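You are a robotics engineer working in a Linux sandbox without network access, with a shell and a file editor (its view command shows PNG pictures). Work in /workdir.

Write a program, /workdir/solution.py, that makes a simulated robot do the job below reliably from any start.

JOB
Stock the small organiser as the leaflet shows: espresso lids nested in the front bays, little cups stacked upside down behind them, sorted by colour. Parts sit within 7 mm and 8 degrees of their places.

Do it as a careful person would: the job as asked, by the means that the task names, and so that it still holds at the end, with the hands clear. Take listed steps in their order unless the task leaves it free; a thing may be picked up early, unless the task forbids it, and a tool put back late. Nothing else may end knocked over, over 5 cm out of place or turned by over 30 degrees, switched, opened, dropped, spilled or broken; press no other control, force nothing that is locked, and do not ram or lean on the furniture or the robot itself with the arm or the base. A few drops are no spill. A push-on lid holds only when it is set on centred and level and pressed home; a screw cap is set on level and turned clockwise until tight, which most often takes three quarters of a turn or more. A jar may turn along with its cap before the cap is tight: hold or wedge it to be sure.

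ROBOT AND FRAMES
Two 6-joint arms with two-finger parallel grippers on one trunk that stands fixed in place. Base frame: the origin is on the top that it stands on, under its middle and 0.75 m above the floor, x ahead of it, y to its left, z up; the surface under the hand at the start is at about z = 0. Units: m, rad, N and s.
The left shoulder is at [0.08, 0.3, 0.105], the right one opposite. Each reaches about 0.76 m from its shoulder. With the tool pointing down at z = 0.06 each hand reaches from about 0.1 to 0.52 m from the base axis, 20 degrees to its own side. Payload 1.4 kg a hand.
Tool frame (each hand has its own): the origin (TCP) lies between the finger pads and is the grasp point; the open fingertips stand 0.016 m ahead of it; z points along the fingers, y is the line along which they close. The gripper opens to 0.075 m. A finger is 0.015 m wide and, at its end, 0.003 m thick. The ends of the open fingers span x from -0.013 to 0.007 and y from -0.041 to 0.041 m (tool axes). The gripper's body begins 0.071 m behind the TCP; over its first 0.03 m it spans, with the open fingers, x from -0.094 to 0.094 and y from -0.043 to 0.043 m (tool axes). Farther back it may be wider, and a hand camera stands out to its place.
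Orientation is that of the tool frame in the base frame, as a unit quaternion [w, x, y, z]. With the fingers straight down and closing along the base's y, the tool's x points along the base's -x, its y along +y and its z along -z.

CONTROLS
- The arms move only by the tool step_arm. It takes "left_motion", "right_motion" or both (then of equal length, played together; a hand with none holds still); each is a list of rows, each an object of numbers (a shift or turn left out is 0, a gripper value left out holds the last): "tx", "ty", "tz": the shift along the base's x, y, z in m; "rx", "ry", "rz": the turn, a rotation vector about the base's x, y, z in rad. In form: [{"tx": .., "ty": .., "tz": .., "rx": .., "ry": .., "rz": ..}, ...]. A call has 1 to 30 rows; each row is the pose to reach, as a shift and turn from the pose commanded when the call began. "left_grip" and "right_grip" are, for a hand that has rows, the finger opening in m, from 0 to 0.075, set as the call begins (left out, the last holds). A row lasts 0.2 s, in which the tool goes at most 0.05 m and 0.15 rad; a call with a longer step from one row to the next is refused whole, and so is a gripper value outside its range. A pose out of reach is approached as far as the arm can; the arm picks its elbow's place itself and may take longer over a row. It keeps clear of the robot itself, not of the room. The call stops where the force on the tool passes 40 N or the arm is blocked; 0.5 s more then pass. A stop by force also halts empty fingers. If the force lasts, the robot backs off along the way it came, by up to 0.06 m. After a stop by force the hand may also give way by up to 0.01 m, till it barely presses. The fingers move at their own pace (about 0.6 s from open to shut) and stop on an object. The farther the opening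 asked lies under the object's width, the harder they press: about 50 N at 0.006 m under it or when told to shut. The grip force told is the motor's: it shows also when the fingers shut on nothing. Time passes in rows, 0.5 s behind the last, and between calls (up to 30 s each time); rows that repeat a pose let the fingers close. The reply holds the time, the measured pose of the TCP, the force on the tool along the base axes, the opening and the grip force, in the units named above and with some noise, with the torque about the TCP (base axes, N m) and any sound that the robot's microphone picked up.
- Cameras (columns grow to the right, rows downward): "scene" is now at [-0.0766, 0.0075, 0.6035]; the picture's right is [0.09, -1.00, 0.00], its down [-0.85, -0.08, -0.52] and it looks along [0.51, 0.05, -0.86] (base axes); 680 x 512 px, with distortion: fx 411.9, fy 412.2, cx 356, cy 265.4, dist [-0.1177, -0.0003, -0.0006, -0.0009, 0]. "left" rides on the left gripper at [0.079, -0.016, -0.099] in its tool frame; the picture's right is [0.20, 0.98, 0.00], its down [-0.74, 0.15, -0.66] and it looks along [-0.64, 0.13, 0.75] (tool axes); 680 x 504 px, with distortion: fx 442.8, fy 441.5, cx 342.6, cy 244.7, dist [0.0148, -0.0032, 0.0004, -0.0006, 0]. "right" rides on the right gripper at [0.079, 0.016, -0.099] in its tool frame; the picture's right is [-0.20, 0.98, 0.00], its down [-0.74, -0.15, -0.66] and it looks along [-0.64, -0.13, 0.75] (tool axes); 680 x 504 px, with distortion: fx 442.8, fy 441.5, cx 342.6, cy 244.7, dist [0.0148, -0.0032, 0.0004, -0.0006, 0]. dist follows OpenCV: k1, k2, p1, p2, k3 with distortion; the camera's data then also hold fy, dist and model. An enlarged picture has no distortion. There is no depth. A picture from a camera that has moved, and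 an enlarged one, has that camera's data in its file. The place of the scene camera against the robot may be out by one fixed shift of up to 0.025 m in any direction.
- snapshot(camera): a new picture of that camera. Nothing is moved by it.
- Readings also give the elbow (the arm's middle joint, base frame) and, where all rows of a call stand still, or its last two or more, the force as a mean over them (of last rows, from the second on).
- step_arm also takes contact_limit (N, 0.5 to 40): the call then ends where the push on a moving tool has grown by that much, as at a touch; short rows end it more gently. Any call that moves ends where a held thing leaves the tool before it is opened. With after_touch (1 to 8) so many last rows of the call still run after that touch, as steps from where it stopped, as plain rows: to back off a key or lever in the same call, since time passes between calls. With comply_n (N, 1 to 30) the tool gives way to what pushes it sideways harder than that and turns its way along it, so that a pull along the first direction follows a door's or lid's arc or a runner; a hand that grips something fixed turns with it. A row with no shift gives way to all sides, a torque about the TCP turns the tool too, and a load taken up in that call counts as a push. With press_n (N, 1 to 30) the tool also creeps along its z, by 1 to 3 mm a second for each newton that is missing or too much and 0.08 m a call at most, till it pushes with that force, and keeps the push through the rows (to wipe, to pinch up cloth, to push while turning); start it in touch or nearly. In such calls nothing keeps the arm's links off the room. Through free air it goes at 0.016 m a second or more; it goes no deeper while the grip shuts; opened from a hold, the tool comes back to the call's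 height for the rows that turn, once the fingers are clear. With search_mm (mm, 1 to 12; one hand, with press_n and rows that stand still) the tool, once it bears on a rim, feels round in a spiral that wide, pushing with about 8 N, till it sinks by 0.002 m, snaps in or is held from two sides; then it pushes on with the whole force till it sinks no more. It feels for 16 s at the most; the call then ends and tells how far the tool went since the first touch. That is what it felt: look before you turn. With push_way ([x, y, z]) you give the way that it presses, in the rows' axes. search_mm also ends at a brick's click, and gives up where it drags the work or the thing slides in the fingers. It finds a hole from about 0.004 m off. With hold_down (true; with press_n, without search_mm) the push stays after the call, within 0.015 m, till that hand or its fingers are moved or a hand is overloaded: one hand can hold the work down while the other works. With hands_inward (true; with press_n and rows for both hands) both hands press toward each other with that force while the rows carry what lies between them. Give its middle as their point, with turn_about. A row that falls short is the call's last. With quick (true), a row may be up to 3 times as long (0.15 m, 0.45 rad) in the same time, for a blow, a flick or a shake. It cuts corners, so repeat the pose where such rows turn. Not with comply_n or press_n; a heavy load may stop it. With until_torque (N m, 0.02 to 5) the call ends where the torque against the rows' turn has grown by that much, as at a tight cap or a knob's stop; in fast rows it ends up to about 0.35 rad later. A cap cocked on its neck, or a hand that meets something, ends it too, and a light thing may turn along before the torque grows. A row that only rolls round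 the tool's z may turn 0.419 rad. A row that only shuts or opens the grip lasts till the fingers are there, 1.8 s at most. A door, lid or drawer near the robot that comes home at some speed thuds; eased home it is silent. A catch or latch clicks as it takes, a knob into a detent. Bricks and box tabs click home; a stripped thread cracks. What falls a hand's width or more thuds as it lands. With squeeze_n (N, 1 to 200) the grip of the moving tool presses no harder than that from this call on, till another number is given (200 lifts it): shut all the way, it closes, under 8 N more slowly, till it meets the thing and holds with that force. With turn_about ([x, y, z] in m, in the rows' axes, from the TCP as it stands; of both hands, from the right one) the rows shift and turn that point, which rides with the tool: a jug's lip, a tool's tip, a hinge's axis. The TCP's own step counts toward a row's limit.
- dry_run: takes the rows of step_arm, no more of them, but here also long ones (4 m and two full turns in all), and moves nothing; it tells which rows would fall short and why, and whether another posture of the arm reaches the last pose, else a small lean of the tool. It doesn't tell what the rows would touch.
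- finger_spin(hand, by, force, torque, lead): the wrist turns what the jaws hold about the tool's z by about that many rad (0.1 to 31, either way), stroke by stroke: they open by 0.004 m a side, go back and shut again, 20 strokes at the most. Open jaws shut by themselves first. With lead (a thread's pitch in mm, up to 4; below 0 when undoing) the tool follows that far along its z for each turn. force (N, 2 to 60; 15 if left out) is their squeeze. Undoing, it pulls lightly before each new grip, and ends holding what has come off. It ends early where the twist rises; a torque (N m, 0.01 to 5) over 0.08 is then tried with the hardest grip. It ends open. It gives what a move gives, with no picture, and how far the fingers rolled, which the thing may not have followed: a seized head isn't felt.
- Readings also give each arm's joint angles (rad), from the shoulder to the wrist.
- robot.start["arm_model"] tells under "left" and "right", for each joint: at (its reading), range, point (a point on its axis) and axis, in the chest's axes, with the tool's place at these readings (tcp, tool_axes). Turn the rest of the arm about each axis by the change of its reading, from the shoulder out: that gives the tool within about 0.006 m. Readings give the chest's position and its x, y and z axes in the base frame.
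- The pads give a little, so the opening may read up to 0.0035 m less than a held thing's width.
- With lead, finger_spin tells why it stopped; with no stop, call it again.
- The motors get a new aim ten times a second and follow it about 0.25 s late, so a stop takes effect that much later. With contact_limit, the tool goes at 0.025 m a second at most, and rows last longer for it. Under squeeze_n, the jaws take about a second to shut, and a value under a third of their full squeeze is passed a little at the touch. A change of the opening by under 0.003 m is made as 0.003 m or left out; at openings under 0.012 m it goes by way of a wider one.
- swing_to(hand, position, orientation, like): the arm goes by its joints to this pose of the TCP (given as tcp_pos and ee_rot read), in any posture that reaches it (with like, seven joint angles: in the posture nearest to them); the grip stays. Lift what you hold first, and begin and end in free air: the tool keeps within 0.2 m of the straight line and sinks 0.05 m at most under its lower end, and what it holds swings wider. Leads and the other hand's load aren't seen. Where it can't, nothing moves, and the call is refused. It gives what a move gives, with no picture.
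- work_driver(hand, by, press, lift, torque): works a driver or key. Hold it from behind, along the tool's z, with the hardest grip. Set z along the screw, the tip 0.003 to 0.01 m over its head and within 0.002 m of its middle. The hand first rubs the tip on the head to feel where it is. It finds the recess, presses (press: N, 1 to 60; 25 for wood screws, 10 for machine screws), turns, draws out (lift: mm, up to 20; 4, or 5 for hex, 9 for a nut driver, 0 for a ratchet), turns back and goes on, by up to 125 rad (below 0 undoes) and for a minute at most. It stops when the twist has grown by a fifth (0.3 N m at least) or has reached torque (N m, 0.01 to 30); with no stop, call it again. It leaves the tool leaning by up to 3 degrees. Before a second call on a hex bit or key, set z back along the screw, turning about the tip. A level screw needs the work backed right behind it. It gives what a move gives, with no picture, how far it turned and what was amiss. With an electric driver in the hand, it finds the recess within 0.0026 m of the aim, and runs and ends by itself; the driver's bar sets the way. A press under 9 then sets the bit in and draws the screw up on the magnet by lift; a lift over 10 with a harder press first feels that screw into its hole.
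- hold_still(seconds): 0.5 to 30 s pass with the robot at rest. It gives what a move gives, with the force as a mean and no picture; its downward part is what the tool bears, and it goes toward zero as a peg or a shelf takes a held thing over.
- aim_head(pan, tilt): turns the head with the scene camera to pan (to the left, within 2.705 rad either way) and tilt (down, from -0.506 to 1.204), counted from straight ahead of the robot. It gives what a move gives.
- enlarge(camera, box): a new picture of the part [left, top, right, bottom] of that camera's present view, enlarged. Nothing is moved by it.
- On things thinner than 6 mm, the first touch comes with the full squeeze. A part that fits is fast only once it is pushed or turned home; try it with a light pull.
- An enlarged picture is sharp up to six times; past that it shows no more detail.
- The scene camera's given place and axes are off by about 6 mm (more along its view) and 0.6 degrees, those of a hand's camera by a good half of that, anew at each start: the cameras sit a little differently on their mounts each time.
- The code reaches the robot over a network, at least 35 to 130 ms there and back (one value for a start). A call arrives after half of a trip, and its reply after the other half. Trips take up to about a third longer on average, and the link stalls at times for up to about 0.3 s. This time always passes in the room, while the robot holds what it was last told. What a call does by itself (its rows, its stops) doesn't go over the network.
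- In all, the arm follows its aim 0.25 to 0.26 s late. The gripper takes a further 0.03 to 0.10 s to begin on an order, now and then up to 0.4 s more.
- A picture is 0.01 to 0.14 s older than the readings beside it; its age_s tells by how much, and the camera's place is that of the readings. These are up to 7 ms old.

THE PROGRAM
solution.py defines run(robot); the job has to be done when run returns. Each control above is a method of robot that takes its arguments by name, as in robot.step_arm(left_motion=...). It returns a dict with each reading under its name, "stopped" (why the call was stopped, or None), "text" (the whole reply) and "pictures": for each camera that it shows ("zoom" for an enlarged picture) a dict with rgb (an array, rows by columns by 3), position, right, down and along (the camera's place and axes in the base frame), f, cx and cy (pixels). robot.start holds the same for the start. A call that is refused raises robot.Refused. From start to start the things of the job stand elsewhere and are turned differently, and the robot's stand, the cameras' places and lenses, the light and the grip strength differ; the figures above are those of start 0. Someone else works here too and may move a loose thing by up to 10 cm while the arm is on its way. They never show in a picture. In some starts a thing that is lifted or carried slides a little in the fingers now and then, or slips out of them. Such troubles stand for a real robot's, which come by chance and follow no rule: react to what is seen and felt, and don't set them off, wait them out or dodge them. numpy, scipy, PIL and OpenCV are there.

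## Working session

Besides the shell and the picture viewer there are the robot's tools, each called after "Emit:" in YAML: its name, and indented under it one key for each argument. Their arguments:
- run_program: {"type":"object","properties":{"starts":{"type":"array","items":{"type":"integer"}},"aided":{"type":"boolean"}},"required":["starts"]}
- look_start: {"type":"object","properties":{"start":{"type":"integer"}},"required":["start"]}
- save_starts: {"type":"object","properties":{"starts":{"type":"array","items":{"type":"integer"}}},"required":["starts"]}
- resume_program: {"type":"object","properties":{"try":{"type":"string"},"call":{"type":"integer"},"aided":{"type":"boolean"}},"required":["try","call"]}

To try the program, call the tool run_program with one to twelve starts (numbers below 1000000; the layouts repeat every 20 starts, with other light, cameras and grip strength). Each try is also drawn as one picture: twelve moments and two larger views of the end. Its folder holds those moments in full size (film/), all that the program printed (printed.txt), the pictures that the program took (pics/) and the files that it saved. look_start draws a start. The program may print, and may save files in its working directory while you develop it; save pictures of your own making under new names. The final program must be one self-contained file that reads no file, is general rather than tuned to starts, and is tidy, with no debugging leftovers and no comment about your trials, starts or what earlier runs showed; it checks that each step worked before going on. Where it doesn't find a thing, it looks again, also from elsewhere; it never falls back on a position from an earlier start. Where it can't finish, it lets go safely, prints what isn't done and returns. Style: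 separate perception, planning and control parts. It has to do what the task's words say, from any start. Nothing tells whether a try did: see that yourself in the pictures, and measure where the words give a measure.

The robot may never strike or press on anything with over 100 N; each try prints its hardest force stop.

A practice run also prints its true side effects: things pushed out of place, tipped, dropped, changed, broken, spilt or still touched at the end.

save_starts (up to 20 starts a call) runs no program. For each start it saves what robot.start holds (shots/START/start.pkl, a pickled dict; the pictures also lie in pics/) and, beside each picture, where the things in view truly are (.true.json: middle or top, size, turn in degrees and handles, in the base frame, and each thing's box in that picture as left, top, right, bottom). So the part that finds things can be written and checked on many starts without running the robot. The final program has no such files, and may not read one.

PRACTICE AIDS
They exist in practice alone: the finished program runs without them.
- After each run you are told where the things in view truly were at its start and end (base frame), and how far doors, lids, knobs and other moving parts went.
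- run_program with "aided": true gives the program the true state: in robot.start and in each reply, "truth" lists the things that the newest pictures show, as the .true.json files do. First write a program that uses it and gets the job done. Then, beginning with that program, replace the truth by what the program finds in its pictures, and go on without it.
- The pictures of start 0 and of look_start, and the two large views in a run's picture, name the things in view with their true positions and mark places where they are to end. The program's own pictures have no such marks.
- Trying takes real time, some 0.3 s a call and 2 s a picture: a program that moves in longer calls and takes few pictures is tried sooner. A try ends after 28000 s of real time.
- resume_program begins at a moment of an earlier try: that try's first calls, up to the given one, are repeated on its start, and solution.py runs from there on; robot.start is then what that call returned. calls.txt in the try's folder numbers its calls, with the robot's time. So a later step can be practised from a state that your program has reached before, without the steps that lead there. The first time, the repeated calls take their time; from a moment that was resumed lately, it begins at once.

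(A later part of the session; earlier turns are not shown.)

```bash
cd /workdir; cat src/d_parts.py src/e_survey.py
```

```text
# =============================================================================
# Perception: colours and marks of the parts
# =============================================================================

def colours_at(view, pose, points, normals=None):
    """The colours at a grid of points of a thing, and where the view really shows them."""
    points = apply(pose, points)
    pixels = view.project(points)
    shown = view.shows(pixels)
    if normals is not None:
        sight = view.eye - points
        facing = (sight * (normals @ pose[:3, :3].T)).sum(-1) / np.linalg.norm(sight, axis=-1)
        shown &= facing > 0.25
    return view.read(pixels, view.rgb), shown


def cone_grid(shape, angles, heights):
    """Points and normals on the slanted wall, a row for each height."""
    radii = np.interp(heights, (shape.rim_height, shape.height), (shape.cone_radius, shape.top_radius))
    slope = (shape.cone_radius - shape.top_radius) / (shape.height - shape.rim_height)
    points = np.array([ring(r, z, angles) for r, z in zip(radii, heights)])
    return points, np.broadcast_to(ring(1, slope, angles) / np.hypot(1, slope), points.shape)


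def colour_of(view, shape, pose):
    """'white', 'black' or 'brown', judged against the table round the part."""
    angles = np.linspace(0, 2 * np.pi, 48, endpoint=False)
    own, own_shown = colours_at(view, pose, *cone_grid(shape, angles, shape.height * np.linspace(0.45, 0.85, 5)))
    around, around_shown = colours_at(view, pose, np.array([ring(r, 0, angles) for r in (0.042, 0.048, 0.054)]))
    if own_shown.sum() < 10 or around_shown.sum() < 10:
        return None
    own, around = np.median(own[own_shown], 0) + 3, around[around_shown] + 3
    table = np.median(around[around.sum(1) >= np.percentile(around.sum(1), 60)], 0)
    relative = own / table
    if shape is CUP:
        return "brown" if relative[0] > 1.6 * relative[2] else "white" if relative.mean() > 0.28 else None
    return "white" if relative.mean() > 0.36 else "black"


def peak_of(scores, period):
    """The angle of the best of evenly spaced scores, its score, and the best score well away from it."""
    best, count = int(np.argmax(scores)), len(scores)
    apart = np.abs(wrap((np.arange(count) - best) * period / count, period)) > 25 * DEG
    return best * period / count, scores[best], scores[apart].max()


def sip_hole_turn(view, pose):
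    """The turn about a lid's axis that brings its sip hole onto its -x axis, or None.

    The hole shows whatever is behind it, so it is told by its oval edge. Edges are complex numbers of doubled angle.
    """
    angles, radii = np.arange(360) * DEG, np.arange(15.0, 24.1, 0.5) * MM
    colours, shown = colours_at(view, pose, np.array([ring(r, LID.height, angles + np.pi) for r in radii]))
    level = ndimage.gaussian_filter(np.log(colours + 12), (0.7, 1.0, 0), mode=("nearest", "wrap", "nearest"))
    slope = (np.roll(level, -1, 1) - np.roll(level, 1, 1)) / (2 * DEG * SIP_HOLE_AT)
    slope = MM * (slope + 1j * np.gradient(level, radii, axis=0))
    edges = shown * (slope ** 2).mean(2) / ((np.abs(slope) ** 2).mean(2) + 0.08 ** 2)
    half_length, half_width = SIP_HOLE_HALF_SIZE
    along, scores = wrap(angles)[None] * SIP_HOLE_AT / half_length, []
    for centre in SIP_HOLE_AT + np.linspace(-0.8, 0.8, 5) * MM:
        outward = (radii[:, None] - centre) / half_width
        size, normal = np.hypot(along, outward), along / half_length + 1j * outward / half_width + 1e-6
        weight = (size > 0.5) * np.exp(-0.5 * ((size - 1) * size / np.abs(normal) / (0.35 * MM)) ** 2)
        oval = weight * (normal / np.abs(normal)) ** 2 / weight.sum()
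        scores.append(slide(edges.real, oval.real) + slide(edges.imag, oval.imag))
    angle, best, rival = peak_of(np.max(scores, 0), 2 * np.pi)
    return angle if best > 0.45 and best > 1.4 * rival else None


def slide(values, pattern):
    """The sum of values under a pattern, for each circular shift of the pattern along the rows."""
    spectrum = np.fft.rfft(values.astype(float), axis=1) * np.fft.rfft(pattern.astype(float), axis=1).conj()
    return np.fft.irfft(spectrum.sum(0), values.shape[1])


def print_turn(view, pose, colour):
    """The turn about a cup's axis that brings its print where the leaflet has it, or None."""
    heights = np.arange(4.0, 58.0) * MM
    colours, shown = colours_at(view, pose, *cone_grid(CUP, np.arange(360) * DEG, heights))
    level = np.log(colours + 8)
    patch, sprig = np.zeros((2, len(heights), 360), np.uint8)
    for half in (0, 180):
        cv2.rectangle(patch, (CUP_PATCH[0] + half, CUP_PATCH[1] - 4), (CUP_PATCH[2] + half, CUP_PATCH[3] - 4), 1, -1)
        for leaf in CUP_SPRIG:
            cv2.fillPoly(sprig, [np.array(leaf) + (half, -4)], 1)

    def detail(image):
        weight = shown.astype(float)
        near, far = (ndimage.gaussian_filter(image * weight, s, mode=("nearest", "wrap")) / np.maximum(
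            ndimage.gaussian_filter(weight, s, mode=("nearest", "wrap")), 1e-3) for s in ((0.7, 1.2), (5, 8)))
        return (near - far) * weight

    scores, power, energy = 0, 0, 0
    for image, pattern in ((level[..., 2] - level[..., 0], patch * (0.8 if colour == "white" else 0.6)),
                           (-level.mean(2), sprig * (1.0 if colour == "white" else 0.6))):
        near, far = (ndimage.gaussian_filter(pattern, s, mode=("nearest", "wrap")) for s in ((0.7, 1.2), (5, 8)))
        seen = detail(image)
        scores, power = scores + slide(seen, near - far), power + slide(shown, (near - far) ** 2)
        energy += (seen ** 2).sum()
    angle, best, rival = peak_of((scores / np.sqrt((power + 5) * (energy + 1e-6)))[:180], np.pi)
    return angle if best > 0.15 and best > 2 * rival else None


def mark_turn(view, shape, pose, colour):
    """The turn about the part's axis that makes yaw 0 the leaflet's; None if its mark can't be seen."""
    angle = sip_hole_turn(view, pose) if shape is LID else print_turn(view, pose, colour)
    return None if angle is None else wrap(angle, shape.period)


# =============================================================================
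# Perception: the whole table in the scene camera
# =============================================================================

GRID_PITCH = 4 * MM
GRID_ORIGIN = np.array([-0.1, -0.64])
GRID = GRID_ORIGIN + GRID_PITCH * np.stack(np.meshgrid(np.arange(210), np.arange(320), indexing="ij"), -1)
TALLEST = 0.15


@dataclass(eq=False)
class Part:
    shape: RoundShape
    colour: str
    pose: np.ndarray    # its yaw is that of the part's mark

    @property
    def place(self):
        return self.pose[:3, 3]

    def deviation(self, pose):
        """How far it lies from this pose, in shares of what the job allows."""
        relative = inverse(pose) @ self.pose
        angle = max(abs(wrap(yaw_of(relative), self.shape.period)), angle_between(relative[:3, 2], UP))
        return max(np.linalg.norm(relative[:3, 3]) / ALLOWED_SHIFT, angle / ALLOWED_TURN)

    def __str__(self):
        return f"{self.colour} {self.shape.name} at ({self.place[0]:.3f}, {self.place[1]:.3f})"


def flat_shifts(xs, ys, z=0.0):
    return np.stack(np.meshgrid(xs, ys, [z], indexing="ij"), -1).reshape(-1, 3)


def on_table(view, point):
    """Where the line of sight through the point meets the table."""
    return view.eye + (point - view.eye) * view.eye[2] / (view.eye[2] - point[2])


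def find_organiser(view):
    """The organiser anywhere before the robot, in a picture of the whole table."""
    starts = []
    for x, y, yaw in itertools.product((0.27, 0.41), (-0.2, 0.0, 0.2), np.arange(-30, 31, 5) * DEG):
        shifts = flat_shifts(np.arange(-0.07, 0.07, 0.005), np.arange(-0.1, 0.1, 0.005))
        scores = score_shifts(view, ORGANISER, upright((x, y, 0), yaw), shifts, 2.5)
        starts.append((scores.max(), upright((x, y, 0) + shifts[scores.argmax()], yaw)))
    starts.sort(key=lambda start: -start[0])
    spread = belief(0.02, 0.7 * DEG, yaw=5 * DEG)
    return max((fit_outline(view, ORGANISER, pose, spread) for _, pose in starts[:6]), key=lambda fit: fit.merit)


def find_fixture(view, shape, known):
    """The pose of a large thing that stands square to the table, or None. It is first looked for where it was."""
    spread = belief(0.01, 0.3 * DEG, yaw=3 * DEG, height=1 * MM)
    if known is not None:
        fit = fit_outline(view, shape, known, spread)
        if fit.merit > 0.5:
            return fit.pose
    shifts, fits = flat_shifts(np.arange(0.3, 0.68, 0.004), np.arange(-0.3, 0.3, 0.004)), []
    for pose in (make_pose((0, y, 0)) for y in (-0.3, 0.3)):
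        best = shifts[score_shifts(view, shape, pose, shifts, 2.5).argmax()]
        fits.append(fit_outline(view, shape, shifted(pose, best), spread))
    fit = max(fits, key=lambda fit: fit.merit)
    return fit.pose if fit.merit > 0.45 else known


def round_things(view):
    """Whatever looks like a lid or a cup standing on the table, the likeliest first: (shape, fit)."""
    tile, steps = 0.08, np.arange(-0.04, 0.04, 0.0025)
    xs, ys = 0.08 + tile * np.arange(8), -0.48 + tile * np.arange(13)
    shifts, spread, found = flat_shifts(steps, steps), belief(0.005, 0.3 * DEG, height=0.002), []
    for shape in (LID, CUP):
        scores = np.block([[score_shifts(view, shape, make_pose((x, y, 0)), shifts, 1, 50).reshape(len(steps), -1)
                            for y in ys] for x in xs])
        peaks = np.argwhere((scores >= ndimage.maximum_filter(scores, 9)) & (scores > 0.15))
        for i, j in sorted(peaks, key=lambda peak: -scores[tuple(peak)])[:30]:
            pose = make_pose((xs[0] + steps[0] + 0.0025 * i, ys[0] + steps[0] + 0.0025 * j, 0))
            fit = fit_outline(view, shape, pose, spread, widths=(1.5, 1.0, 0.8))
            if fit.seen > 0.5 and fit.merit > 0.36:
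                found.append((shape, fit))
    return sorted(found, key=lambda item: -item[1].merit)


def measure_in_bay(view, part, anyhow=False):
    """The part as the view shows it near its pose, or None. With anyhow it may lie anywhere in the bay."""
    shape, reach = part.shape, 25 * MM if anyhow else 10 * MM
    crown, tilt = CrownShape(shape), 2 * DEG if shape is LID else 1 * DEG
    slants = np.vstack([np.zeros(3), ring(14 * DEG, 0, np.arange(6) * np.pi / 3)])
    level = search_outline(view, crown, part.pose, belief(0.4 * reach, tilt, height=1 * MM), reach)
    aslant = search_outline(view, crown, part.pose, belief(0.6 * reach, 8 * DEG, height=3 * MM), reach,
                            turns=slants, tries=8)
    fit = aslant if aslant.support > level.support + 0.09 else level
    angle = mark_turn(view, shape, fit.pose, part.colour) if fit.support > 0.48 else None
    log('bay', fit=fit, err=difference(fit.pose, part.pose), mark=angle, part=str(part), anyhow=anyhow)  #DEV
    if fit.support <= 0.48 or anyhow and angle is None:
        return None
    pose = spun(fit.pose, angle or 0.0)
    if angle_between(pose[:3, 2], UP) < 7 * DEG:
        pose = upright(apply(pose, shape.height * UP) - shape.height * UP, yaw_of(pose))
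    return Part(shape, part.colour, pose)


def clutter_heights(view, organiser, known):
    """How high something unknown may stand on each grid cell, where the view shows no table, mat or known hull."""
    level = np.log(cv2.GaussianBlur(view.rgb, (0, 0), 1.5) + 6)
    sample = view.project(apply(organiser, flat_shifts(np.linspace(-0.18, -0.11, 8), np.linspace(-0.1, 0.1, 12))))
    relative = level - np.median(view.read(sample[None], level)[0], 0)
    slope = np.hypot(*np.gradient(level.mean(2)))
    table = (relative.mean(2) > -1.0) & (relative[..., 0] - relative[..., 2] < 0.3) & (slope < 0.035)
    mat = (relative[..., 0] - relative[..., 1] > 0.3) & (relative[..., 0] > -1.8)
    labels, count = ndimage.label(ndimage.binary_opening(table, np.ones((3, 3))))
    large = np.flatnonzero(np.bincount(labels.ravel(), minlength=count + 1) > 2500)
    bare = np.isin(labels, large[large > 0]) | ndimage.binary_opening(mat, np.ones((3, 3)))
    for hull in known:
        bare |= view.silhouette(hull, 5)
    taken = ndimage.binary_opening(~bare, np.ones((8, 8))).astype(np.float32)
    heights, standing = np.zeros(GRID.shape[:2]), np.ones(GRID.shape[:2], bool)
    for z in np.arange(0, TALLEST + 0.001, 0.01):
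        standing &= view.read(view.project(np.dstack([GRID, np.full(GRID.shape[:2], z)])), taken) > 0.5
        heights[standing] = z
    return heights


class Table:
    """What is known of the things on the table."""

    def __init__(self):
        self.organiser = None
        self.fixtures = {BOARD: None, BIG_ORGANISER: None}
        self.loose = []      # parts that are not known to be in their places, be they in a bay
        self.carried = []
        self.stocked = {bay: [] for bay in LEAFLET}
        self.clutter = None

    def lacking(self, bay):
        return bay.count - len(self.stocked[bay])

    def lost(self):
        """The bays for which too few parts are known."""
        return [bay for bay in LEAFLET if len(bay.own(self.loose + self.carried)) < self.lacking(bay)]

    def next_seat(self, bay):
        return self.organiser @ bay.seat(len(self.stocked[bay]))

    def next_aim(self, bay):
        """The next seat, but right over the stack as it stands."""
        seat, stack = self.next_seat(bay), self.stocked[bay]
        return shifted(seat, (stack[-1].place - seat[:3, 3]) * (1, 1, 0)) if stack else seat

    def bay_at(self, place):
        local = apply(inverse(self.organiser), place) * (1, 1, 0)
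        if ORGANISER.distance(local) > 0:
            return None
        return min(LEAFLET, key=lambda bay: np.linalg.norm((local - bay.floor)[:2]))

    def loose_in(self, bay):
        """The loose parts in this bay; with None, those outside the organiser."""
        return [part for part in self.loose if self.bay_at(part.place) is bay]

    def in_bays(self, but=None):
        return [part for bay in LEAFLET if bay is not but for part in self.stocked[bay] + self.loose_in(bay)]

    def move_organiser(self, pose):
        for part in self.in_bays():
            part.pose = pose @ inverse(self.organiser) @ part.pose
        self.organiser = pose

    def things(self, but_part=None, but_bay=None):
        """The shape and pose of the known things, the organiser aside."""
        fixtures = [(shape, pose) for shape, pose in self.fixtures.items() if pose is not None]
        parts = self.loose_in(None) + self.in_bays(but_bay)
        return fixtures + [(part.shape, part.pose) for part in parts if part is not but_part]

    def hulls(self):
        hulls = [apply(pose, shape.hull()) for shape, pose in [(ORGANISER, self.organiser), *self.things()]]
        big = self.fixtures[BIG_ORGANISER]
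        return hulls if big is None else hulls + [apply(big, hull) for hull in BIG_ORGANISER.cup_hulls()]

    def hulls_before(self, part, eye):
        """The hulls of the things that may hide the part from this eye."""
        probes = np.array([part.place, part.place + 0.01 * (eye - part.place) * (1, 1, 0)]) + 5 * MM * UP
        hulls = []
        for shape, pose in [(ORGANISER, self.organiser), *self.things(part, self.bay_at(part.place))]:
            here, nearer = shape.distance(apply(inverse(pose), probes))
            if 0 < nearer < here:
                hulls.append(apply(pose, shape.hull()))
        return hulls

    def is_free(self, place):
        """Whether a part that isn't known yet could stand here, outside the organiser."""
        outside = np.abs(apply(inverse(self.organiser), place)[:2]) - (ORGANISER.half_depth, ORGANISER.half_width)
        return outside.max() > 0.02 and all(np.linalg.norm(part.place - place) > 0.052 for part in self.loose)


class Surveyor:
    """Keeps the table up to date with the scene camera. The arms must be out of its sight."""
    AIMS = ((0.0, 0.95), (-0.45, 0.95), (0.45, 0.95), (0.0, 1.2))

    def __init__(self, robot, table):
        self.robot, self.table = robot, table
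        self.aim = None
        self.lift, self.twist = 0.0, np.eye(3)    # by which the camera's given pose is put right

    def _view(self, picture):
        view = View(picture)
        view.pose = make_pose(view.eye + self.lift * UP, view.pose[:3, :3] @ self.twist)
        return view

    def wide(self, aim):
        if aim != self.aim:
            self.robot.aim_head(pan=aim[0], tilt=aim[1])
            self.aim = aim
        return self._view(self.robot.snapshot(camera="scene")["pictures"]["scene"])

    def enlarged(self, wide, points):
        """A new, enlarged picture of where these points lie in the wide view."""
        pixels, whole = wide.project(points), np.array([wide.width, wide.height])
        size = whole * np.clip(((np.ptp(pixels, axis=0) + 24) / whole).max(), 1 / 5, 1)
        corner = np.clip((pixels.min(0) + pixels.max(0) - size) / 2, 0, whole - size)
        box = [int(value) for value in (*corner, *(corner + size))]
        return self._view(self.robot.enlarge(camera="scene", box=box)["pictures"]["zoom"])

    def survey(self):
        """Returns whether the organiser was found."""
        for aim in self.AIMS:
            wide = self.wide(aim)
            if self._track_organiser(wide):
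                break
        else:
            return False
        if aim != self.AIMS[0]:
            wide = self.wide(self.AIMS[0])
        self._look_over(wide)
        return True

    def _look_over(self, wide):
        table, close = self.table, self._close_up(wide)
        table.fixtures = {shape: find_fixture(wide, shape, pose) for shape, pose in table.fixtures.items()}
        inside = [measure_in_bay(close, part) for bay in LEAFLET for part in table.loose_in(bay)]
        table.loose = [part for part in table.loose_in(None) if self._still_there(wide, part)] + list(filter(None, inside))
        self._discover(self._cover(wide))
        for aim in self.AIMS[1:]:
            if table.lost():
                self._discover(self._cover(self.wide(aim)))
        for bay in LEAFLET:
            if not table.loose_in(bay):
                self._check_stack(close, bay)
        table.clutter = clutter_heights(wide, table.organiser, table.hulls())

    def _cover(self, view):
        view.cover(apply(self.table.organiser, ORGANISER.hull()), 2)
        for part in self.table.in_bays():
            view.cover(apply(part.pose, part.shape.hull()), 3)
        return view

    def _track_organiser(self, wide):
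        known = self.table.organiser
        if known is not None:
            fit = fit_outline(wide, ORGANISER, known, belief(4 * MM, 0.05 * DEG, yaw=2 * DEG, height=0.2 * MM))
            step = difference(fit.pose, known)
            if fit.merit > 0.4 and np.linalg.norm(step[:3]) < 2 * MM and abs(step[5]) < 1 * DEG:
                return True
        fit = find_organiser(wide)
        if fit.merit < 0.35:
            return False
        close = self.enlarged(wide, apply(fit.pose, ORGANISER.hull()))
        tilt = 0.7 * DEG if known is None else 0.1 * DEG
        fit = search_outline(close, ORGANISER, upright(fit.pose[:3, 3], yaw_of(fit.pose)),
                             belief(0.015, tilt, yaw=2 * DEG), 6 * MM, 8 * MM)
        if fit.merit < 0.4:
            return False
        if known is None:
            level = upright((0, 0, 0), yaw_of(fit.pose))[:3, :3] @ fit.pose[:3, :3].T
            place = close.eye + level @ (fit.pose[:3, 3] - close.eye)
            self.lift, self.twist = -place[2], close.pose[:3, :3].T @ level @ close.pose[:3, :3]
            wide.pose = make_pose(wide.eye + self.lift * UP, wide.pose[:3, :3] @ self.twist)
            self.table.organiser = upright(place * (1, 1, 0), yaw_of(fit.pose))
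        else:
            self.table.move_organiser(upright(on_table(close, fit.pose[:3, 3]), yaw_of(fit.pose)))
        return True

    def _close_up(self, wide):
        """An enlarged view of the bays, with its pose set so that it shows the organiser where the table has it."""
        organiser = self.table.organiser
        box = np.vstack([ORGANISER.hull(), *(apply(bay.seat(bay.count - 1), bay.shape.hull()) for bay in LEAFLET)])
        close = self.enlarged(wide, apply(organiser, box))
        fit = search_outline(close, ORGANISER, organiser, belief(3 * MM, 0.05 * DEG, 1.5 * DEG, 0.2 * MM), 4 * MM)
        log('insp', fit=fit, err=difference(fit.pose, organiser))  #DEV
        close.pose = organiser @ inverse(fit.pose) @ close.pose
        return close

    def _check_stack(self, close, bay):
        """If the stack's top is not as it was, a lost part has fallen on it, or else it counts as loose again."""
        table, stack = self.table, self.table.stocked[bay]
        top = measure_in_bay(close, stack[-1]) if stack else None
        if top: log('top', bay=str(bay), dev=round(top.deviation(stack[-1].pose), 2))  #DEV
        if top and np.linalg.norm(top.place - stack[-1].place) < 1.2 * MM and top.deviation(stack[-1].pose) < 0.5:
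            return
        for kind in table.lost():
            if kind.shape is bay.shape or not stack:
                fallen = measure_in_bay(close, Part(kind.shape, kind.colour, table.next_seat(bay)), anyhow=True)
                if fallen:
                    table.loose.append(fallen)
                    return
        if stack:
            stack.pop()
            table.loose += [top] if top else []

    def _still_there(self, wide, part):
        fit = fit_outline(wide, part.shape, part.pose, belief(3 * MM, 0.3 * DEG, height=1 * MM), widths=(1.5, 1.0, 0.8))
        return fit.merit > 0.36 and np.linalg.norm(fit.pose[:3, 3] - part.place) < 4 * MM

    def _discover(self, wide):
        """Adds the parts that the wide view hints at and an enlarged one bears out."""
        hints = [(shape, fit.pose) for shape, fit in round_things(wide)] if self.table.lost() else []
        for _ in range(8):
            hints = [hint for hint in hints if self.table.is_free(hint[1][:3, 3])]
            if not hints or not self.table.lost():
                return
            near = [np.linalg.norm(pose[:3, 3] - hints[0][1][:3, 3]) < 0.15 for _, pose in hints]
            group = list(itertools.compress(hints, near))
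            hints = list(itertools.compress(hints, np.logical_not(near)))
            close = self.enlarged(wide, np.vstack([apply(pose, shape.hull()) for shape, pose in group]))
            spread = belief(5 * MM, 0.3 * DEG, height=3 * MM)
            fits = [(shape, search_outline(close, shape, pose, spread, 6 * MM, tries=2)) for shape, pose in group]
            for shape, fit in sorted(fits, key=lambda item: -item[1].merit):
                self._admit(close, shape, fit)

    def _admit(self, view, shape, fit):
        place, colour = on_table(view, fit.pose[:3, 3]), colour_of(view, shape, fit.pose)
        if fit.merit > 0.42 and colour and self.table.is_free(place):
            angle = mark_turn(view, shape, fit.pose, colour)
            if angle is not None or fit.merit > 0.6:
                yaw = yaw_of(fit.pose) + (angle or 0.0)
                self.table.loose.append(Part(shape, colour, upright(place, yaw)))
```

```bash
cd /workdir; cat src/f_arm_model.py src/g_planner.py
```

```text
# =============================================================================
# Planning: the arm's kinematics, and how far its readings are out
# =============================================================================

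def tool_pose(position, yaw, lean):
    """Fingers down and closing level, their tips leaning by lean toward the heading yaw."""
    return make_pose(position, turn(yaw * UP) @ turn((0, -lean, 0)) @ np.diag([-1.0, 1.0, -1.0]))


def all_moved(poses, steps):
    result = poses.copy()
    result[:, :3, 3] += steps[:, :3]
    result[:, :3, :3] = Rotation.from_rotvec(steps[:, 3:]).as_matrix() @ poses[:, :3, :3]
    return result


def all_shifted(poses, shifts):
    result = poses.copy()
    result[..., :3, 3] += shifts
    return result


def shortfall(value, wanted, unit):
    return (np.maximum(wanted - value, 0) / unit) ** 2


class ArmModel:
    """Tells joints from tool poses, and learns from pictures where the tool truly is for a reading.

    The error is taken to come from offsets and sag of the joints and from a shift of the whole arm against
    the table as the scene camera has it. All methods take stacks of poses or joint angles.
    """
    SPREADS = np.r_[np.array([1.5, 1.5, 2, 3, 3, 3]) * DEG, np.array([3, 3, 15, 15]) * DEG,
                    np.full(3, 15 * MM), np.full(3, 0.6 * DEG)]
    SCATTER = belief(3 * MM, 0.6 * DEG)
    ELBOW = 2    # the joint that reads 0 with the arm stretched out

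    def __init__(self, model, chest):
        self.used = np.flatnonzero(np.any(model["axis"], axis=1))
        self.rest, self.limits, axes, points = (np.array(model[key])[self.used]
                                                for key in ("at", "range", "axis", "point"))
        self.axes, self.points = axes / np.linalg.norm(axes, axis=1, keepdims=True), points + chest
        self.tool = make_pose(np.add(model["tcp"], chest),
                              Rotation.from_matrix(np.transpose(model["tool_axes"])).as_matrix())
        self.foot = self.points[0, :2]
        self.side = np.sign(self.foot[1])
        self.errors, self.spread = np.zeros(len(self.SPREADS)), np.diag(self.SPREADS ** 2)
        # The arm is parked out of the scene camera's sight, and comes to the work by way of its gate.
        self.gate, self.parking = (tool_pose(np.r_[self.foot, 0] + ring(0.19, 0.15, np.array([heading]))[0],
                                             heading, 10 * DEG) for heading in self.side * np.array([-45, 70]) * DEG)

    def forget(self, share=1.0):
        """Trusts what has been learnt less by this share."""
        self.errors *= 1 - share
        self.spread += share * (np.diag(self.SPREADS ** 2) - self.spread)

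    @property
    def shift(self):
        """Of the whole arm along the table."""
        return self.errors[10:12]

    def heading(self, position):
        return np.arctan2(position[..., 1] - self.foot[1], position[..., 0] - self.foot[0])

    def forward(self, joints):
        """Tool poses as they would be read, and their Jacobians."""
        poses, axes, points = np.tile(np.eye(4), (len(joints), 1, 1)), [], []
        for axis, point, angles in zip(self.axes, self.points, (joints - self.rest).T):
            axes.append(poses[:, :3, :3] @ axis)
            points.append(poses[:, :3, :3] @ point + poses[:, :3, 3])
            link = np.tile(np.eye(4), (len(joints), 1, 1))
            link[:, :3, :3] = Rotation.from_rotvec(np.outer(angles, axis)).as_matrix()
            link[:, :3, 3] = point - link[:, :3, :3] @ point
            poses = poses @ link
        poses, axes, points = poses @ self.tool, np.stack(axes, 2), np.stack(points, 2)
        return poses, np.concatenate([np.cross(axes, poses[:, :3, 3:] - points, axis=1), axes], 1)

    def _effects(self, joints):
        """How each of the errors moves the tool."""
        poses, jacobians = self.forward(joints)
        to_weight = apply(poses, (-0.03, 0, -0.1)) - poses[:, :3, 3]
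        levers = jacobians[:, 2] + np.cross(jacobians[:, 3:], to_weight[:, :, None], axis=1)[:, 2]
        whole = np.tile(np.eye(6), (len(joints), 1, 1))
        whole[:, :3, 3:] = np.cross(np.eye(3)[None], (poses[:, :3, 3] - self.points[0])[:, :, None], axis=1)
        return np.concatenate([jacobians, (jacobians * levers[:, None])[:, :, 1:5], whole], 2)

    def true_pose(self, reading, joints):
        return moved(reading, self._effects(joints[None])[0] @ self.errors)

    def doubt(self, joints):
        """The covariance of the true pose."""
        effects = self._effects(joints[None])[0]
        return effects @ self.spread @ effects.T + self.SCATTER

    def learn(self, joints, step, spread):
        """Takes in that the tool lay by step (with covariance spread) from where it was believed to be."""
        effects = self._effects(joints[None])[0]
        gain = self.spread @ effects.T @ np.linalg.inv(self.doubt(joints) + spread)
        self.errors += gain @ step
        self.spread -= gain @ effects @ self.spread

    def solve(self, goals, margin=0.0):
        """For true tool poses: the poses to be read there, the joints, and whether the arm gets there."""
        joints = np.tile(self.rest, (len(goals), 1))
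        heading = self.heading(apply(goals, (-0.044, 0, -0.165)))
        roll = wrap(np.arctan2(-goals[:, 0, 1], goals[:, 1, 1]) - heading)
        joints[:, 0], joints[:, 5] = heading * np.sign(self.axes[0, 2]), roll * np.sign(self.axes[5, 2])
        weights, readings = np.array([1, 1, 1, 0.2, 0.2, 0.2]), goals
        for count in range(13):
            joints = np.clip(joints, self.limits[:, 0] + margin, self.limits[:, 1] - margin)
            if count in (5, 9):
                readings = all_moved(goals, -self._effects(joints) @ self.errors)
            poses, jacobians = self.forward(joints)
            turns = Rotation.from_matrix(readings[:, :3, :3] @ poses[:, :3, :3].transpose(0, 2, 1)).as_rotvec()
            lacking, jacobians = np.c_[readings[:, :3, 3] - poses[:, :3, 3], turns] * weights, jacobians * weights[:, None]
            transposed = jacobians.transpose(0, 2, 1)
            steps = np.linalg.solve(transposed @ jacobians + 1e-4 * np.eye(6), transposed @ lacking[..., None])[..., 0]
            joints = joints + steps / np.maximum(np.abs(steps).max(1, keepdims=True) / 0.5, 1)
        return readings, joints, np.linalg.norm(lacking, axis=1) < 1 * MM

    def crowding(self, readings, points):
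        """How much too near these points of the tool come to the arm's own foot, the other arm's and the mast."""
        points = apply(readings, points)
        plan, over_shoulder = points[..., :2], np.maximum(points[..., 2] - 0.14, 0)
        own = np.hypot(np.linalg.norm(plan - self.foot, axis=2), 0.6 * over_shoulder).min(1)
        other, mast = (np.linalg.norm(plan - post, axis=2).min(1) for post in (self.foot * (1, -1), 0))
        return shortfall(own, 72 * MM, 4 * MM) + shortfall(other, 155 * MM, 10 * MM) + shortfall(mast, 50 * MM, 5 * MM)

    def way(self, start, end, count):
        """True poses from start to end that turn the joints evenly and climb evenly."""
        joints = self.solve(np.array([start, end]))[1]
        joints = np.linspace(joints[0], joints[1], count)
        poses = all_moved(self.forward(joints)[0], self._effects(joints) @ self.errors)
        poses[:, 2, 3] = np.linspace(start[2, 3], end[2, 3], count)
        poses[0], poses[-1] = start, end
        return poses


# =============================================================================
# Planning: room for the gripper, grasps and routes
# =============================================================================

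OPEN = 75 * MM
YAWS = np.arange(72) * 5 * DEG
HOVER = 25 * MM
STANDOFF = make_pose((22 * MM, 0, -75 * MM))    # from a grasp to where the hand's camera first looks


@dataclass(frozen=True)
class Handling:
    """How a shape is held. Both shapes give, so the fingers are set to an opening and not to a force."""
    tip_height: float    # of the fingertips over the part's foot
    axis_at: float       # where the part's axis crosses the fingers, along the tool's z
    width: float         # of the part where it is held
    opened: float        # the opening with which the fingers come to it
    opened_in_bay: float
    closing: tuple       # the openings to which they then go in turn
    drop: float          # how far over its seat on another part it is let go
    leans: dict          # of the tool, in degrees, and what speaks against each


HANDLING = {LID: Handling(0.0, 16 * MM, 64.5 * MM, OPEN, 68.5 * MM, (62 * MM,), 1.5 * MM,
                          {-30: 3.0, -20: 2.5, -10: 2.0, 0: 1.0, 10: 0.5, 17: 0.0, 24: 0.2, 31: 1.2, 38: 2.5}),
            CUP: Handling(36 * MM, 10 * MM, 50.6 * MM, 65 * MM, 62 * MM, (53.5 * MM, 48.3 * MM), 8 * MM,
                          {0: 1.0, 10: 0.4, 17: 0.0, 24: 0.2, 31: 0.8, 38: 1.5, 45: 2.5})}


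def grasp_pose(shape, yaw, lean):
    """The tool in the frame of the part that it holds."""
    tool, handling = tool_pose((0, 0, 0), yaw, lean), HANDLING[shape]
    lowest = apply(tool, np.array([(6, 0, 16), (-6, 0, 16)]) * MM)[:, 2].min()
    on_axis = apply(tool, (7.5 * MM * lean if shape is LID else 0.0, 0, handling.axis_at))
    return shifted(tool, np.r_[-on_axis[:2], handling.tip_height - lowest])


GRASPS = {shape: np.array([[grasp_pose(shape, yaw, lean * DEG) for lean in handling.leans] for yaw in YAWS])
          for shape, handling in HANDLING.items()}


def gripper_points(gap):
    """Points on the wedge-shaped fingers, the gripper's body, the wrist and the camera, in the tool frame."""
    points = []
    for z in (16, 11, 6, 0, -6, -12, -18, -24, -30, -36, -43, -49, -58, -71):
        far, pad = np.interp(z, (-49, -45, -36, 0, 16), (-97, -78, -58, -21, -6)), gap / 2 / MM
        outer = pad + min(2.6 + 0.29 * (16 - z), 24)
        points += itertools.product(np.linspace(far, 7, 2 + int(-far / 22)), (-outer, -pad, pad, outer), (z,))
    points += itertools.product(np.linspace(-94, 7, 6), np.linspace(-43, 43, 5), (-71, -100))
    points += [(x, y, z) for x, z in ((94, -97), (102, -120), (62, -116), (30, -110)) for y in (-34, 0, 34)]
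    points += [p for r, z in ((32, -130), (50, -165), (60, -200))
               for p in ring(r, z, np.arange(8) * np.pi / 4) + (-44, 0, 0)]
    return np.array(points) * MM


class Room:
    """Tells how far points are from what stands on the table."""
    LAYER, LAYERS = 0.01, 30
    POST_RADIUS = 0.045

    def __init__(self, table, posts):
        self.table, self.posts = table, posts
        floor = np.dstack([GRID, np.zeros(GRID.shape[:2])])
        heights = np.where(table.clutter >= TALLEST, self.LAYER * self.LAYERS, table.clutter)
        heights[self._to_organiser(floor) < 25 * MM] = 0
        if table.fixtures[BIG_ORGANISER] is not None:
            heights[BIG_ORGANISER.distance(apply(inverse(table.fixtures[BIG_ORGANISER]), floor)) < 60 * MM] = 0
        for part in table.loose:
            heights[np.linalg.norm(GRID - part.place[:2], axis=2) < part.shape.radius + 8 * MM] = 0
        self.field = np.ones((self.LAYERS, *heights.shape))
        for layer in range(1, self.LAYERS):
            taken = heights >= (layer - 0.5) * self.LAYER
            across = cv2.distanceTransform(np.uint8(~taken), cv2.DIST_L2, 5)
            across -= cv2.distanceTransform(np.uint8(taken), cv2.DIST_L2, 5)
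            self.field[layer] = np.minimum(across * GRID_PITCH, np.maximum(self.field[layer - 1], 0) + self.LAYER)
        self.field[0] = self.field[1]

    def _to_organiser(self, points, bay=None):
        """The organiser counts as solid but for the given bay."""
        local = apply(inverse(self.table.organiser), points)
        if bay is None:
            return ORGANISER.distance(local)
        return np.maximum(ORGANISER.distance(local), (BAY_HALF_SIZE - np.abs(local - bay.floor)[..., :2]).min(-1))

    def to_known(self, points, without=None, bay=None):
        """The least distance of each set of points from known things, but for one part and one bay's stack."""
        distances = [self._to_organiser(points, bay)]
        distances += [np.linalg.norm(points[..., :2] - post, axis=-1) - self.POST_RADIUS for post in self.posts]
        box = points.min((0, 1)), points.max((0, 1))
        for shape, pose in self.table.things(without, bay):
            if shape not in HANDLING or np.linalg.norm(np.clip(pose[:3, 3], *box) - pose[:3, 3]) < 0.1:
                distances.append(shape.distance(apply(inverse(pose), points)))
        return np.min(distances, axis=(0, -1))

    def to_clutter(self, points):
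        """The same for unknown things; less than 0 inside them."""
        cells = np.concatenate([points[..., 2:] / self.LAYER, (points[..., :2] - GRID_ORIGIN) / GRID_PITCH], -1)
        return ndimage.map_coordinates(self.field, np.moveaxis(cells, -1, 0), order=1, mode="nearest").min(-1)


@dataclass
class Site:
    """The pose of a part where it is taken or set down."""
    pose: np.ndarray
    bay: Bay = None
    hover: float = HOVER    # from this far above, the hand goes straight down
    clear: float = HOVER    # this far above, a held part passes over everything near
    middle: np.ndarray = None    # of the organiser

    def opening(self, shape):
        """Of the fingers, as they come to a part here or leave it."""
        return HANDLING[shape].opened if self.bay is None else HANDLING[shape].opened_in_bay

    def look_from(self, tools):
        """For tool poses at the site, those from which the hand's camera looks at it first."""
        if self.bay is None:
            return tools @ STANDOFF
        back = np.cross(UP, tools[..., :3, 1])
        beyond = np.maximum(back @ (self.middle - self.pose[:3, 3]), 0)
        return all_shifted(tools, back * (beyond[..., None] + 30 * MM) + self.clear * UP)


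@dataclass
class Move:
    hand: str
    part: Part
    grasp: np.ndarray    # the tool in the part's frame
    target: Site
    cost: float


class Planner:
    """Chooses the next move. A part that no one grasp brings into its bay turned right is set down between two."""
    REGRASP_COST = 3.0

    def __init__(self, table, models, failures):
        self.table, self.models, self.failures = table, models, failures
        feet = [model.foot + model.shift for model in models.values()]
        self.room = Room(table, [*feet, np.mean(feet, axis=0) - (0.06, 0)])

    def site_at(self, pose):
        bay = self.table.bay_at(pose[:3, 3])
        if bay is None:
            return Site(pose)
        walls = ORGANISER.height if bay.floor[0] > 0 else ORGANISER.cross_height
        tops = [part.place[2] + part.shape.height for part in self.table.stocked[bay]]
        others = [part.place[2] + part.shape.height for part in self.table.in_bays() if part.shape is bay.shape]
        hover = max(max([walls, *tops]) + 7 * MM, pose[2, 3] + HOVER)
        clear = max([hover, *others]) + 15 * MM
        return Site(pose, bay, hover - pose[2, 3], clear - pose[2, 3], self.table.organiser[:3, 3])

    def _costs(self, shape, site, part=None, every=1):
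        """What speaks against each grasp at this site: hands x yaws x leans, infinite where it can't be done.

        Where only every so many yaws are worked out, those between count as their worse neighbour.
        """
        tools = site.pose @ GRASPS[shape][::every].reshape(-1, 4, 4)
        looks = site.look_from(tools)
        points = gripper_points(site.opening(shape))
        low, high = apply(tools, points), apply(looks, points)
        room = self.room.to_known(low, part, site.bay)
        costs = shortfall(room, 12 * MM, 6 * MM if site.bay else 4 * MM) + shortfall(room, 3 * MM, 1.5 * MM)
        costs += shortfall(self.room.to_known(high, part, site.bay), 15 * MM, 6 * MM)
        costs += sum(shortfall(self.room.to_clutter(p), 18 * MM, 8 * MM) for p in (low, high))
        costs[room < -2 * MM] = np.inf
        if site.bay is not None:
            # Leaning far over, or facing the robot, the hand's camera would see too little of the organiser.
            costs += shortfall(-tools[:, 2, 2], np.cos(25 * DEG), 0.03)
            costs[tools[:, :3, 1] @ self.table.organiser[:3, 1] < -0.2] = np.inf
        poses = np.array([tools, looks, all_shifted(tools, site.clear * UP)])
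        costs = np.array([costs + self._strain(self.models[hand], poses, points, np.isfinite(costs)) for hand in HANDS])
        for hand, failed in self.failures:
            shift = np.linalg.norm(tools[:, :3, 3] - failed[:3, 3], axis=1)
            angle = np.linalg.norm(tools[:, :3, :3] - failed[:3, :3], axis=(1, 2)) / np.sqrt(2)
            costs[HANDS.index(hand)] += 4 * np.exp(-(shift / 0.03) ** 2 - (angle / (20 * DEG)) ** 2)
        costs = costs.reshape(len(HANDS), len(YAWS) // every, -1) + list(HANDLING[shape].leans.values())
        costs = np.repeat(costs, every, axis=1)
        return np.maximum(costs, np.roll(costs, 1 - every, axis=1))

    @staticmethod
    def _strain(model, poses, points, wanted):
        """How far the wrist is twisted, and how near the arm comes to the robot and to the ends of its reach.

        poses holds three for each grasp: at the site, where the camera looks first, and clear above the site.
        """
        strain, poses = np.full(len(wanted), np.inf), poses[:, wanted]
        if wanted.any() and np.linalg.norm(poses[0, 0, :2, 3] - model.foot) < 0.7:
            poses[2] = all_shifted(poses[2], ring(12 * MM, 0, model.heading(poses[2, :, :3, 3])))
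            readings, joints, reached = model.solve(poses.reshape(-1, 4, 4), margin=0.06)
            spare = np.minimum(joints - model.limits[:, 0], model.limits[:, 1] - joints)
            costs = shortfall(spare, 0.25, 0.2).sum(1) + shortfall(joints[:, model.ELBOW], 0.8, 0.12)
            costs += 0.3 * ((joints - model.rest)[:, 4:] ** 2).sum(1) + model.crowding(readings, points)
            costs += shortfall(0.42, np.linalg.norm(readings[:, :2, 3] - model.foot, axis=1), 0.08)
            strain[wanted] = np.where(reached, costs, np.inf).reshape(3, -1).max(0)
        return strain

    def _stages(self, shape):
        """Free places on the table, well apart, where a part could be set down: their poses and grasp costs."""
        places = flat_shifts(np.arange(0.13, 0.36, 0.02), np.arange(-0.3, 0.31, 0.02))
        points = places[:, None] + np.vstack([ring(r, 10 * MM, np.arange(12) * np.pi / 6) for r in (0, 33 * MM)])
        room = np.minimum(self.room.to_known(points), self.room.to_clutter(points))
        spots = []
        for index in np.argsort(-np.minimum(room, 50 * MM) + 0.05 * np.abs(places[:, 1])):
            if room[index] > 15 * MM and all(np.linalg.norm(places[index] - spot) > 0.065 for spot in spots):
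                spots.append(places[index])
        return [(pose, self._costs(shape, Site(pose), every=3)) for pose in map(make_pose, spots[:7])]

    def next_move(self, bay, held=None):
        """The cheapest move toward one more part in the bay, or None. held is the move whose part is in the hand."""
        seat, shape, in_the_way = self.table.next_aim(bay), bay.shape, self.table.loose_in(bay)
        if held is None:
            parts = bay.own(in_the_way or self.table.loose)
            picks = {part: self._costs(shape, self.site_at(part.pose), part) for part in parts}
        elif in_the_way or not bay.own([held.part]):
            return self.setting_down(held)
        else:
            picks = {held.part: self._only(held)}
        puts = self._costs(shape, self.site_at(seat))
        turned = np.roll(puts, -round(shape.period / YAWS[1]), axis=1)
        moves = [self._cheapest(part, costs + put, self.site_at(spun(seat, angle)))
                 for part, costs in picks.items() for put, angle in ((puts, 0.0), (turned, shape.period))]
        puts, stages = np.minimum(puts, turned), []
        for part, costs in sorted(picks.items(), key=lambda item: item[1].min()):
            if costs.min() + puts.min() + self.REGRASP_COST < min(move.cost for move in moves):
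                stages = stages or self._stages(shape)
                on_the_spot = [(part.pose, costs)] if held is None and not self.table.bay_at(part.place) else []
                moves += [self._by_way_of(part, costs, stage, puts) for stage in stages + on_the_spot]
        return self._best(moves)

    def setting_down(self, held):
        """The cheapest move that just frees the hand, or None."""
        return self._best(self._by_way_of(held.part, self._only(held), stage) for stage in self._stages(held.part.shape))

    @staticmethod
    def _best(moves):
        return min((move for move in moves if np.isfinite(move.cost)), key=lambda move: move.cost, default=None)

    @staticmethod
    def _only(held):
        """Costs that allow no grasp but the one in use."""
        apart = np.abs(GRASPS[held.part.shape] - held.grasp).sum((2, 3))
        return np.where((np.array(HANDS) == held.hand)[:, None, None] & (apart == apart.min()), 0.0, np.inf)

    @staticmethod
    def _cheapest(part, costs, target):
        hand, yaw, lean = np.unravel_index(np.argmin(costs), costs.shape)
        return Move(HANDS[hand], part, GRASPS[part.shape][yaw, lean], target, costs.min())

    def _by_way_of(self, part, picks, stage, puts=None):
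        """The first of two moves, with the part set down on the stage at the turn that suits both best."""
        pose, there = stage
        there = np.array([np.roll(there, -index, axis=1) for index in range(len(YAWS))])
        onward = np.zeros(len(YAWS)) if puts is None else (there + puts).min((1, 2, 3))
        onward = ndimage.maximum_filter1d(onward, 3, mode="wrap") + self.REGRASP_COST
        best = np.argmin((there + picks).min((1, 2, 3)) + onward)
        return self._cheapest(part, there[best] + picks + onward[best], Site(spun(pose, YAWS[best])))

    def route(self, hand, start, end, points):
        """Tool poses from start to end, as straight and as low as leaves room round these points of the tool."""
        model, routes = self.models[hand], []
        bow = np.outer(np.sin(np.linspace(0, np.pi, 16)), (1, 0, 0))
        for height in np.arange(min(start[2, 3], end[2, 3]), max(start[2, 3], end[2, 3], 0.2) + 0.01, 0.015):
            straight = model.way(self._raised(model, start, height), self._raised(model, end, height), len(bow))
            straight[:, :3, 3] = np.linspace(straight[0, :3, 3], straight[-1, :3, 3], len(bow))
            for bulge in (0.0, 0.04, 0.08):
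                way = all_shifted(straight, bulge * bow)
                swept, crowding = apply(way, points), model.crowding(model.solve(way)[0], points).sum()
                cost = shortfall(self.room.to_known(swept), 20 * MM, 8 * MM).sum() + crowding
                cost += shortfall(self.room.to_clutter(swept), 20 * MM, 20 * MM).sum() + (height + bulge) / 0.03
                routes.append((cost, [*way, end]))
                if crowding == 0:
                    break
        return min(routes, key=lambda route: route[0])[1]

    @staticmethod
    def _raised(model, pose, height):
        """The pose lifted to this height, and drawn back toward the arm's gate as far as the arm needs for that."""
        if height <= pose[2, 3]:
            return pose
        back = np.outer(np.linspace(0, 0.3, 7), (model.gate[:3, 3] - pose[:3, 3]) * (1, 1, 0))
        poses = all_shifted(np.tile(pose, (len(back), 1, 1)), back + (height - pose[2, 3]) * UP)
        reached = model.solve(poses, margin=0.03)[2]
        return poses[np.argmax(reached)] if reached.any() else pose
```

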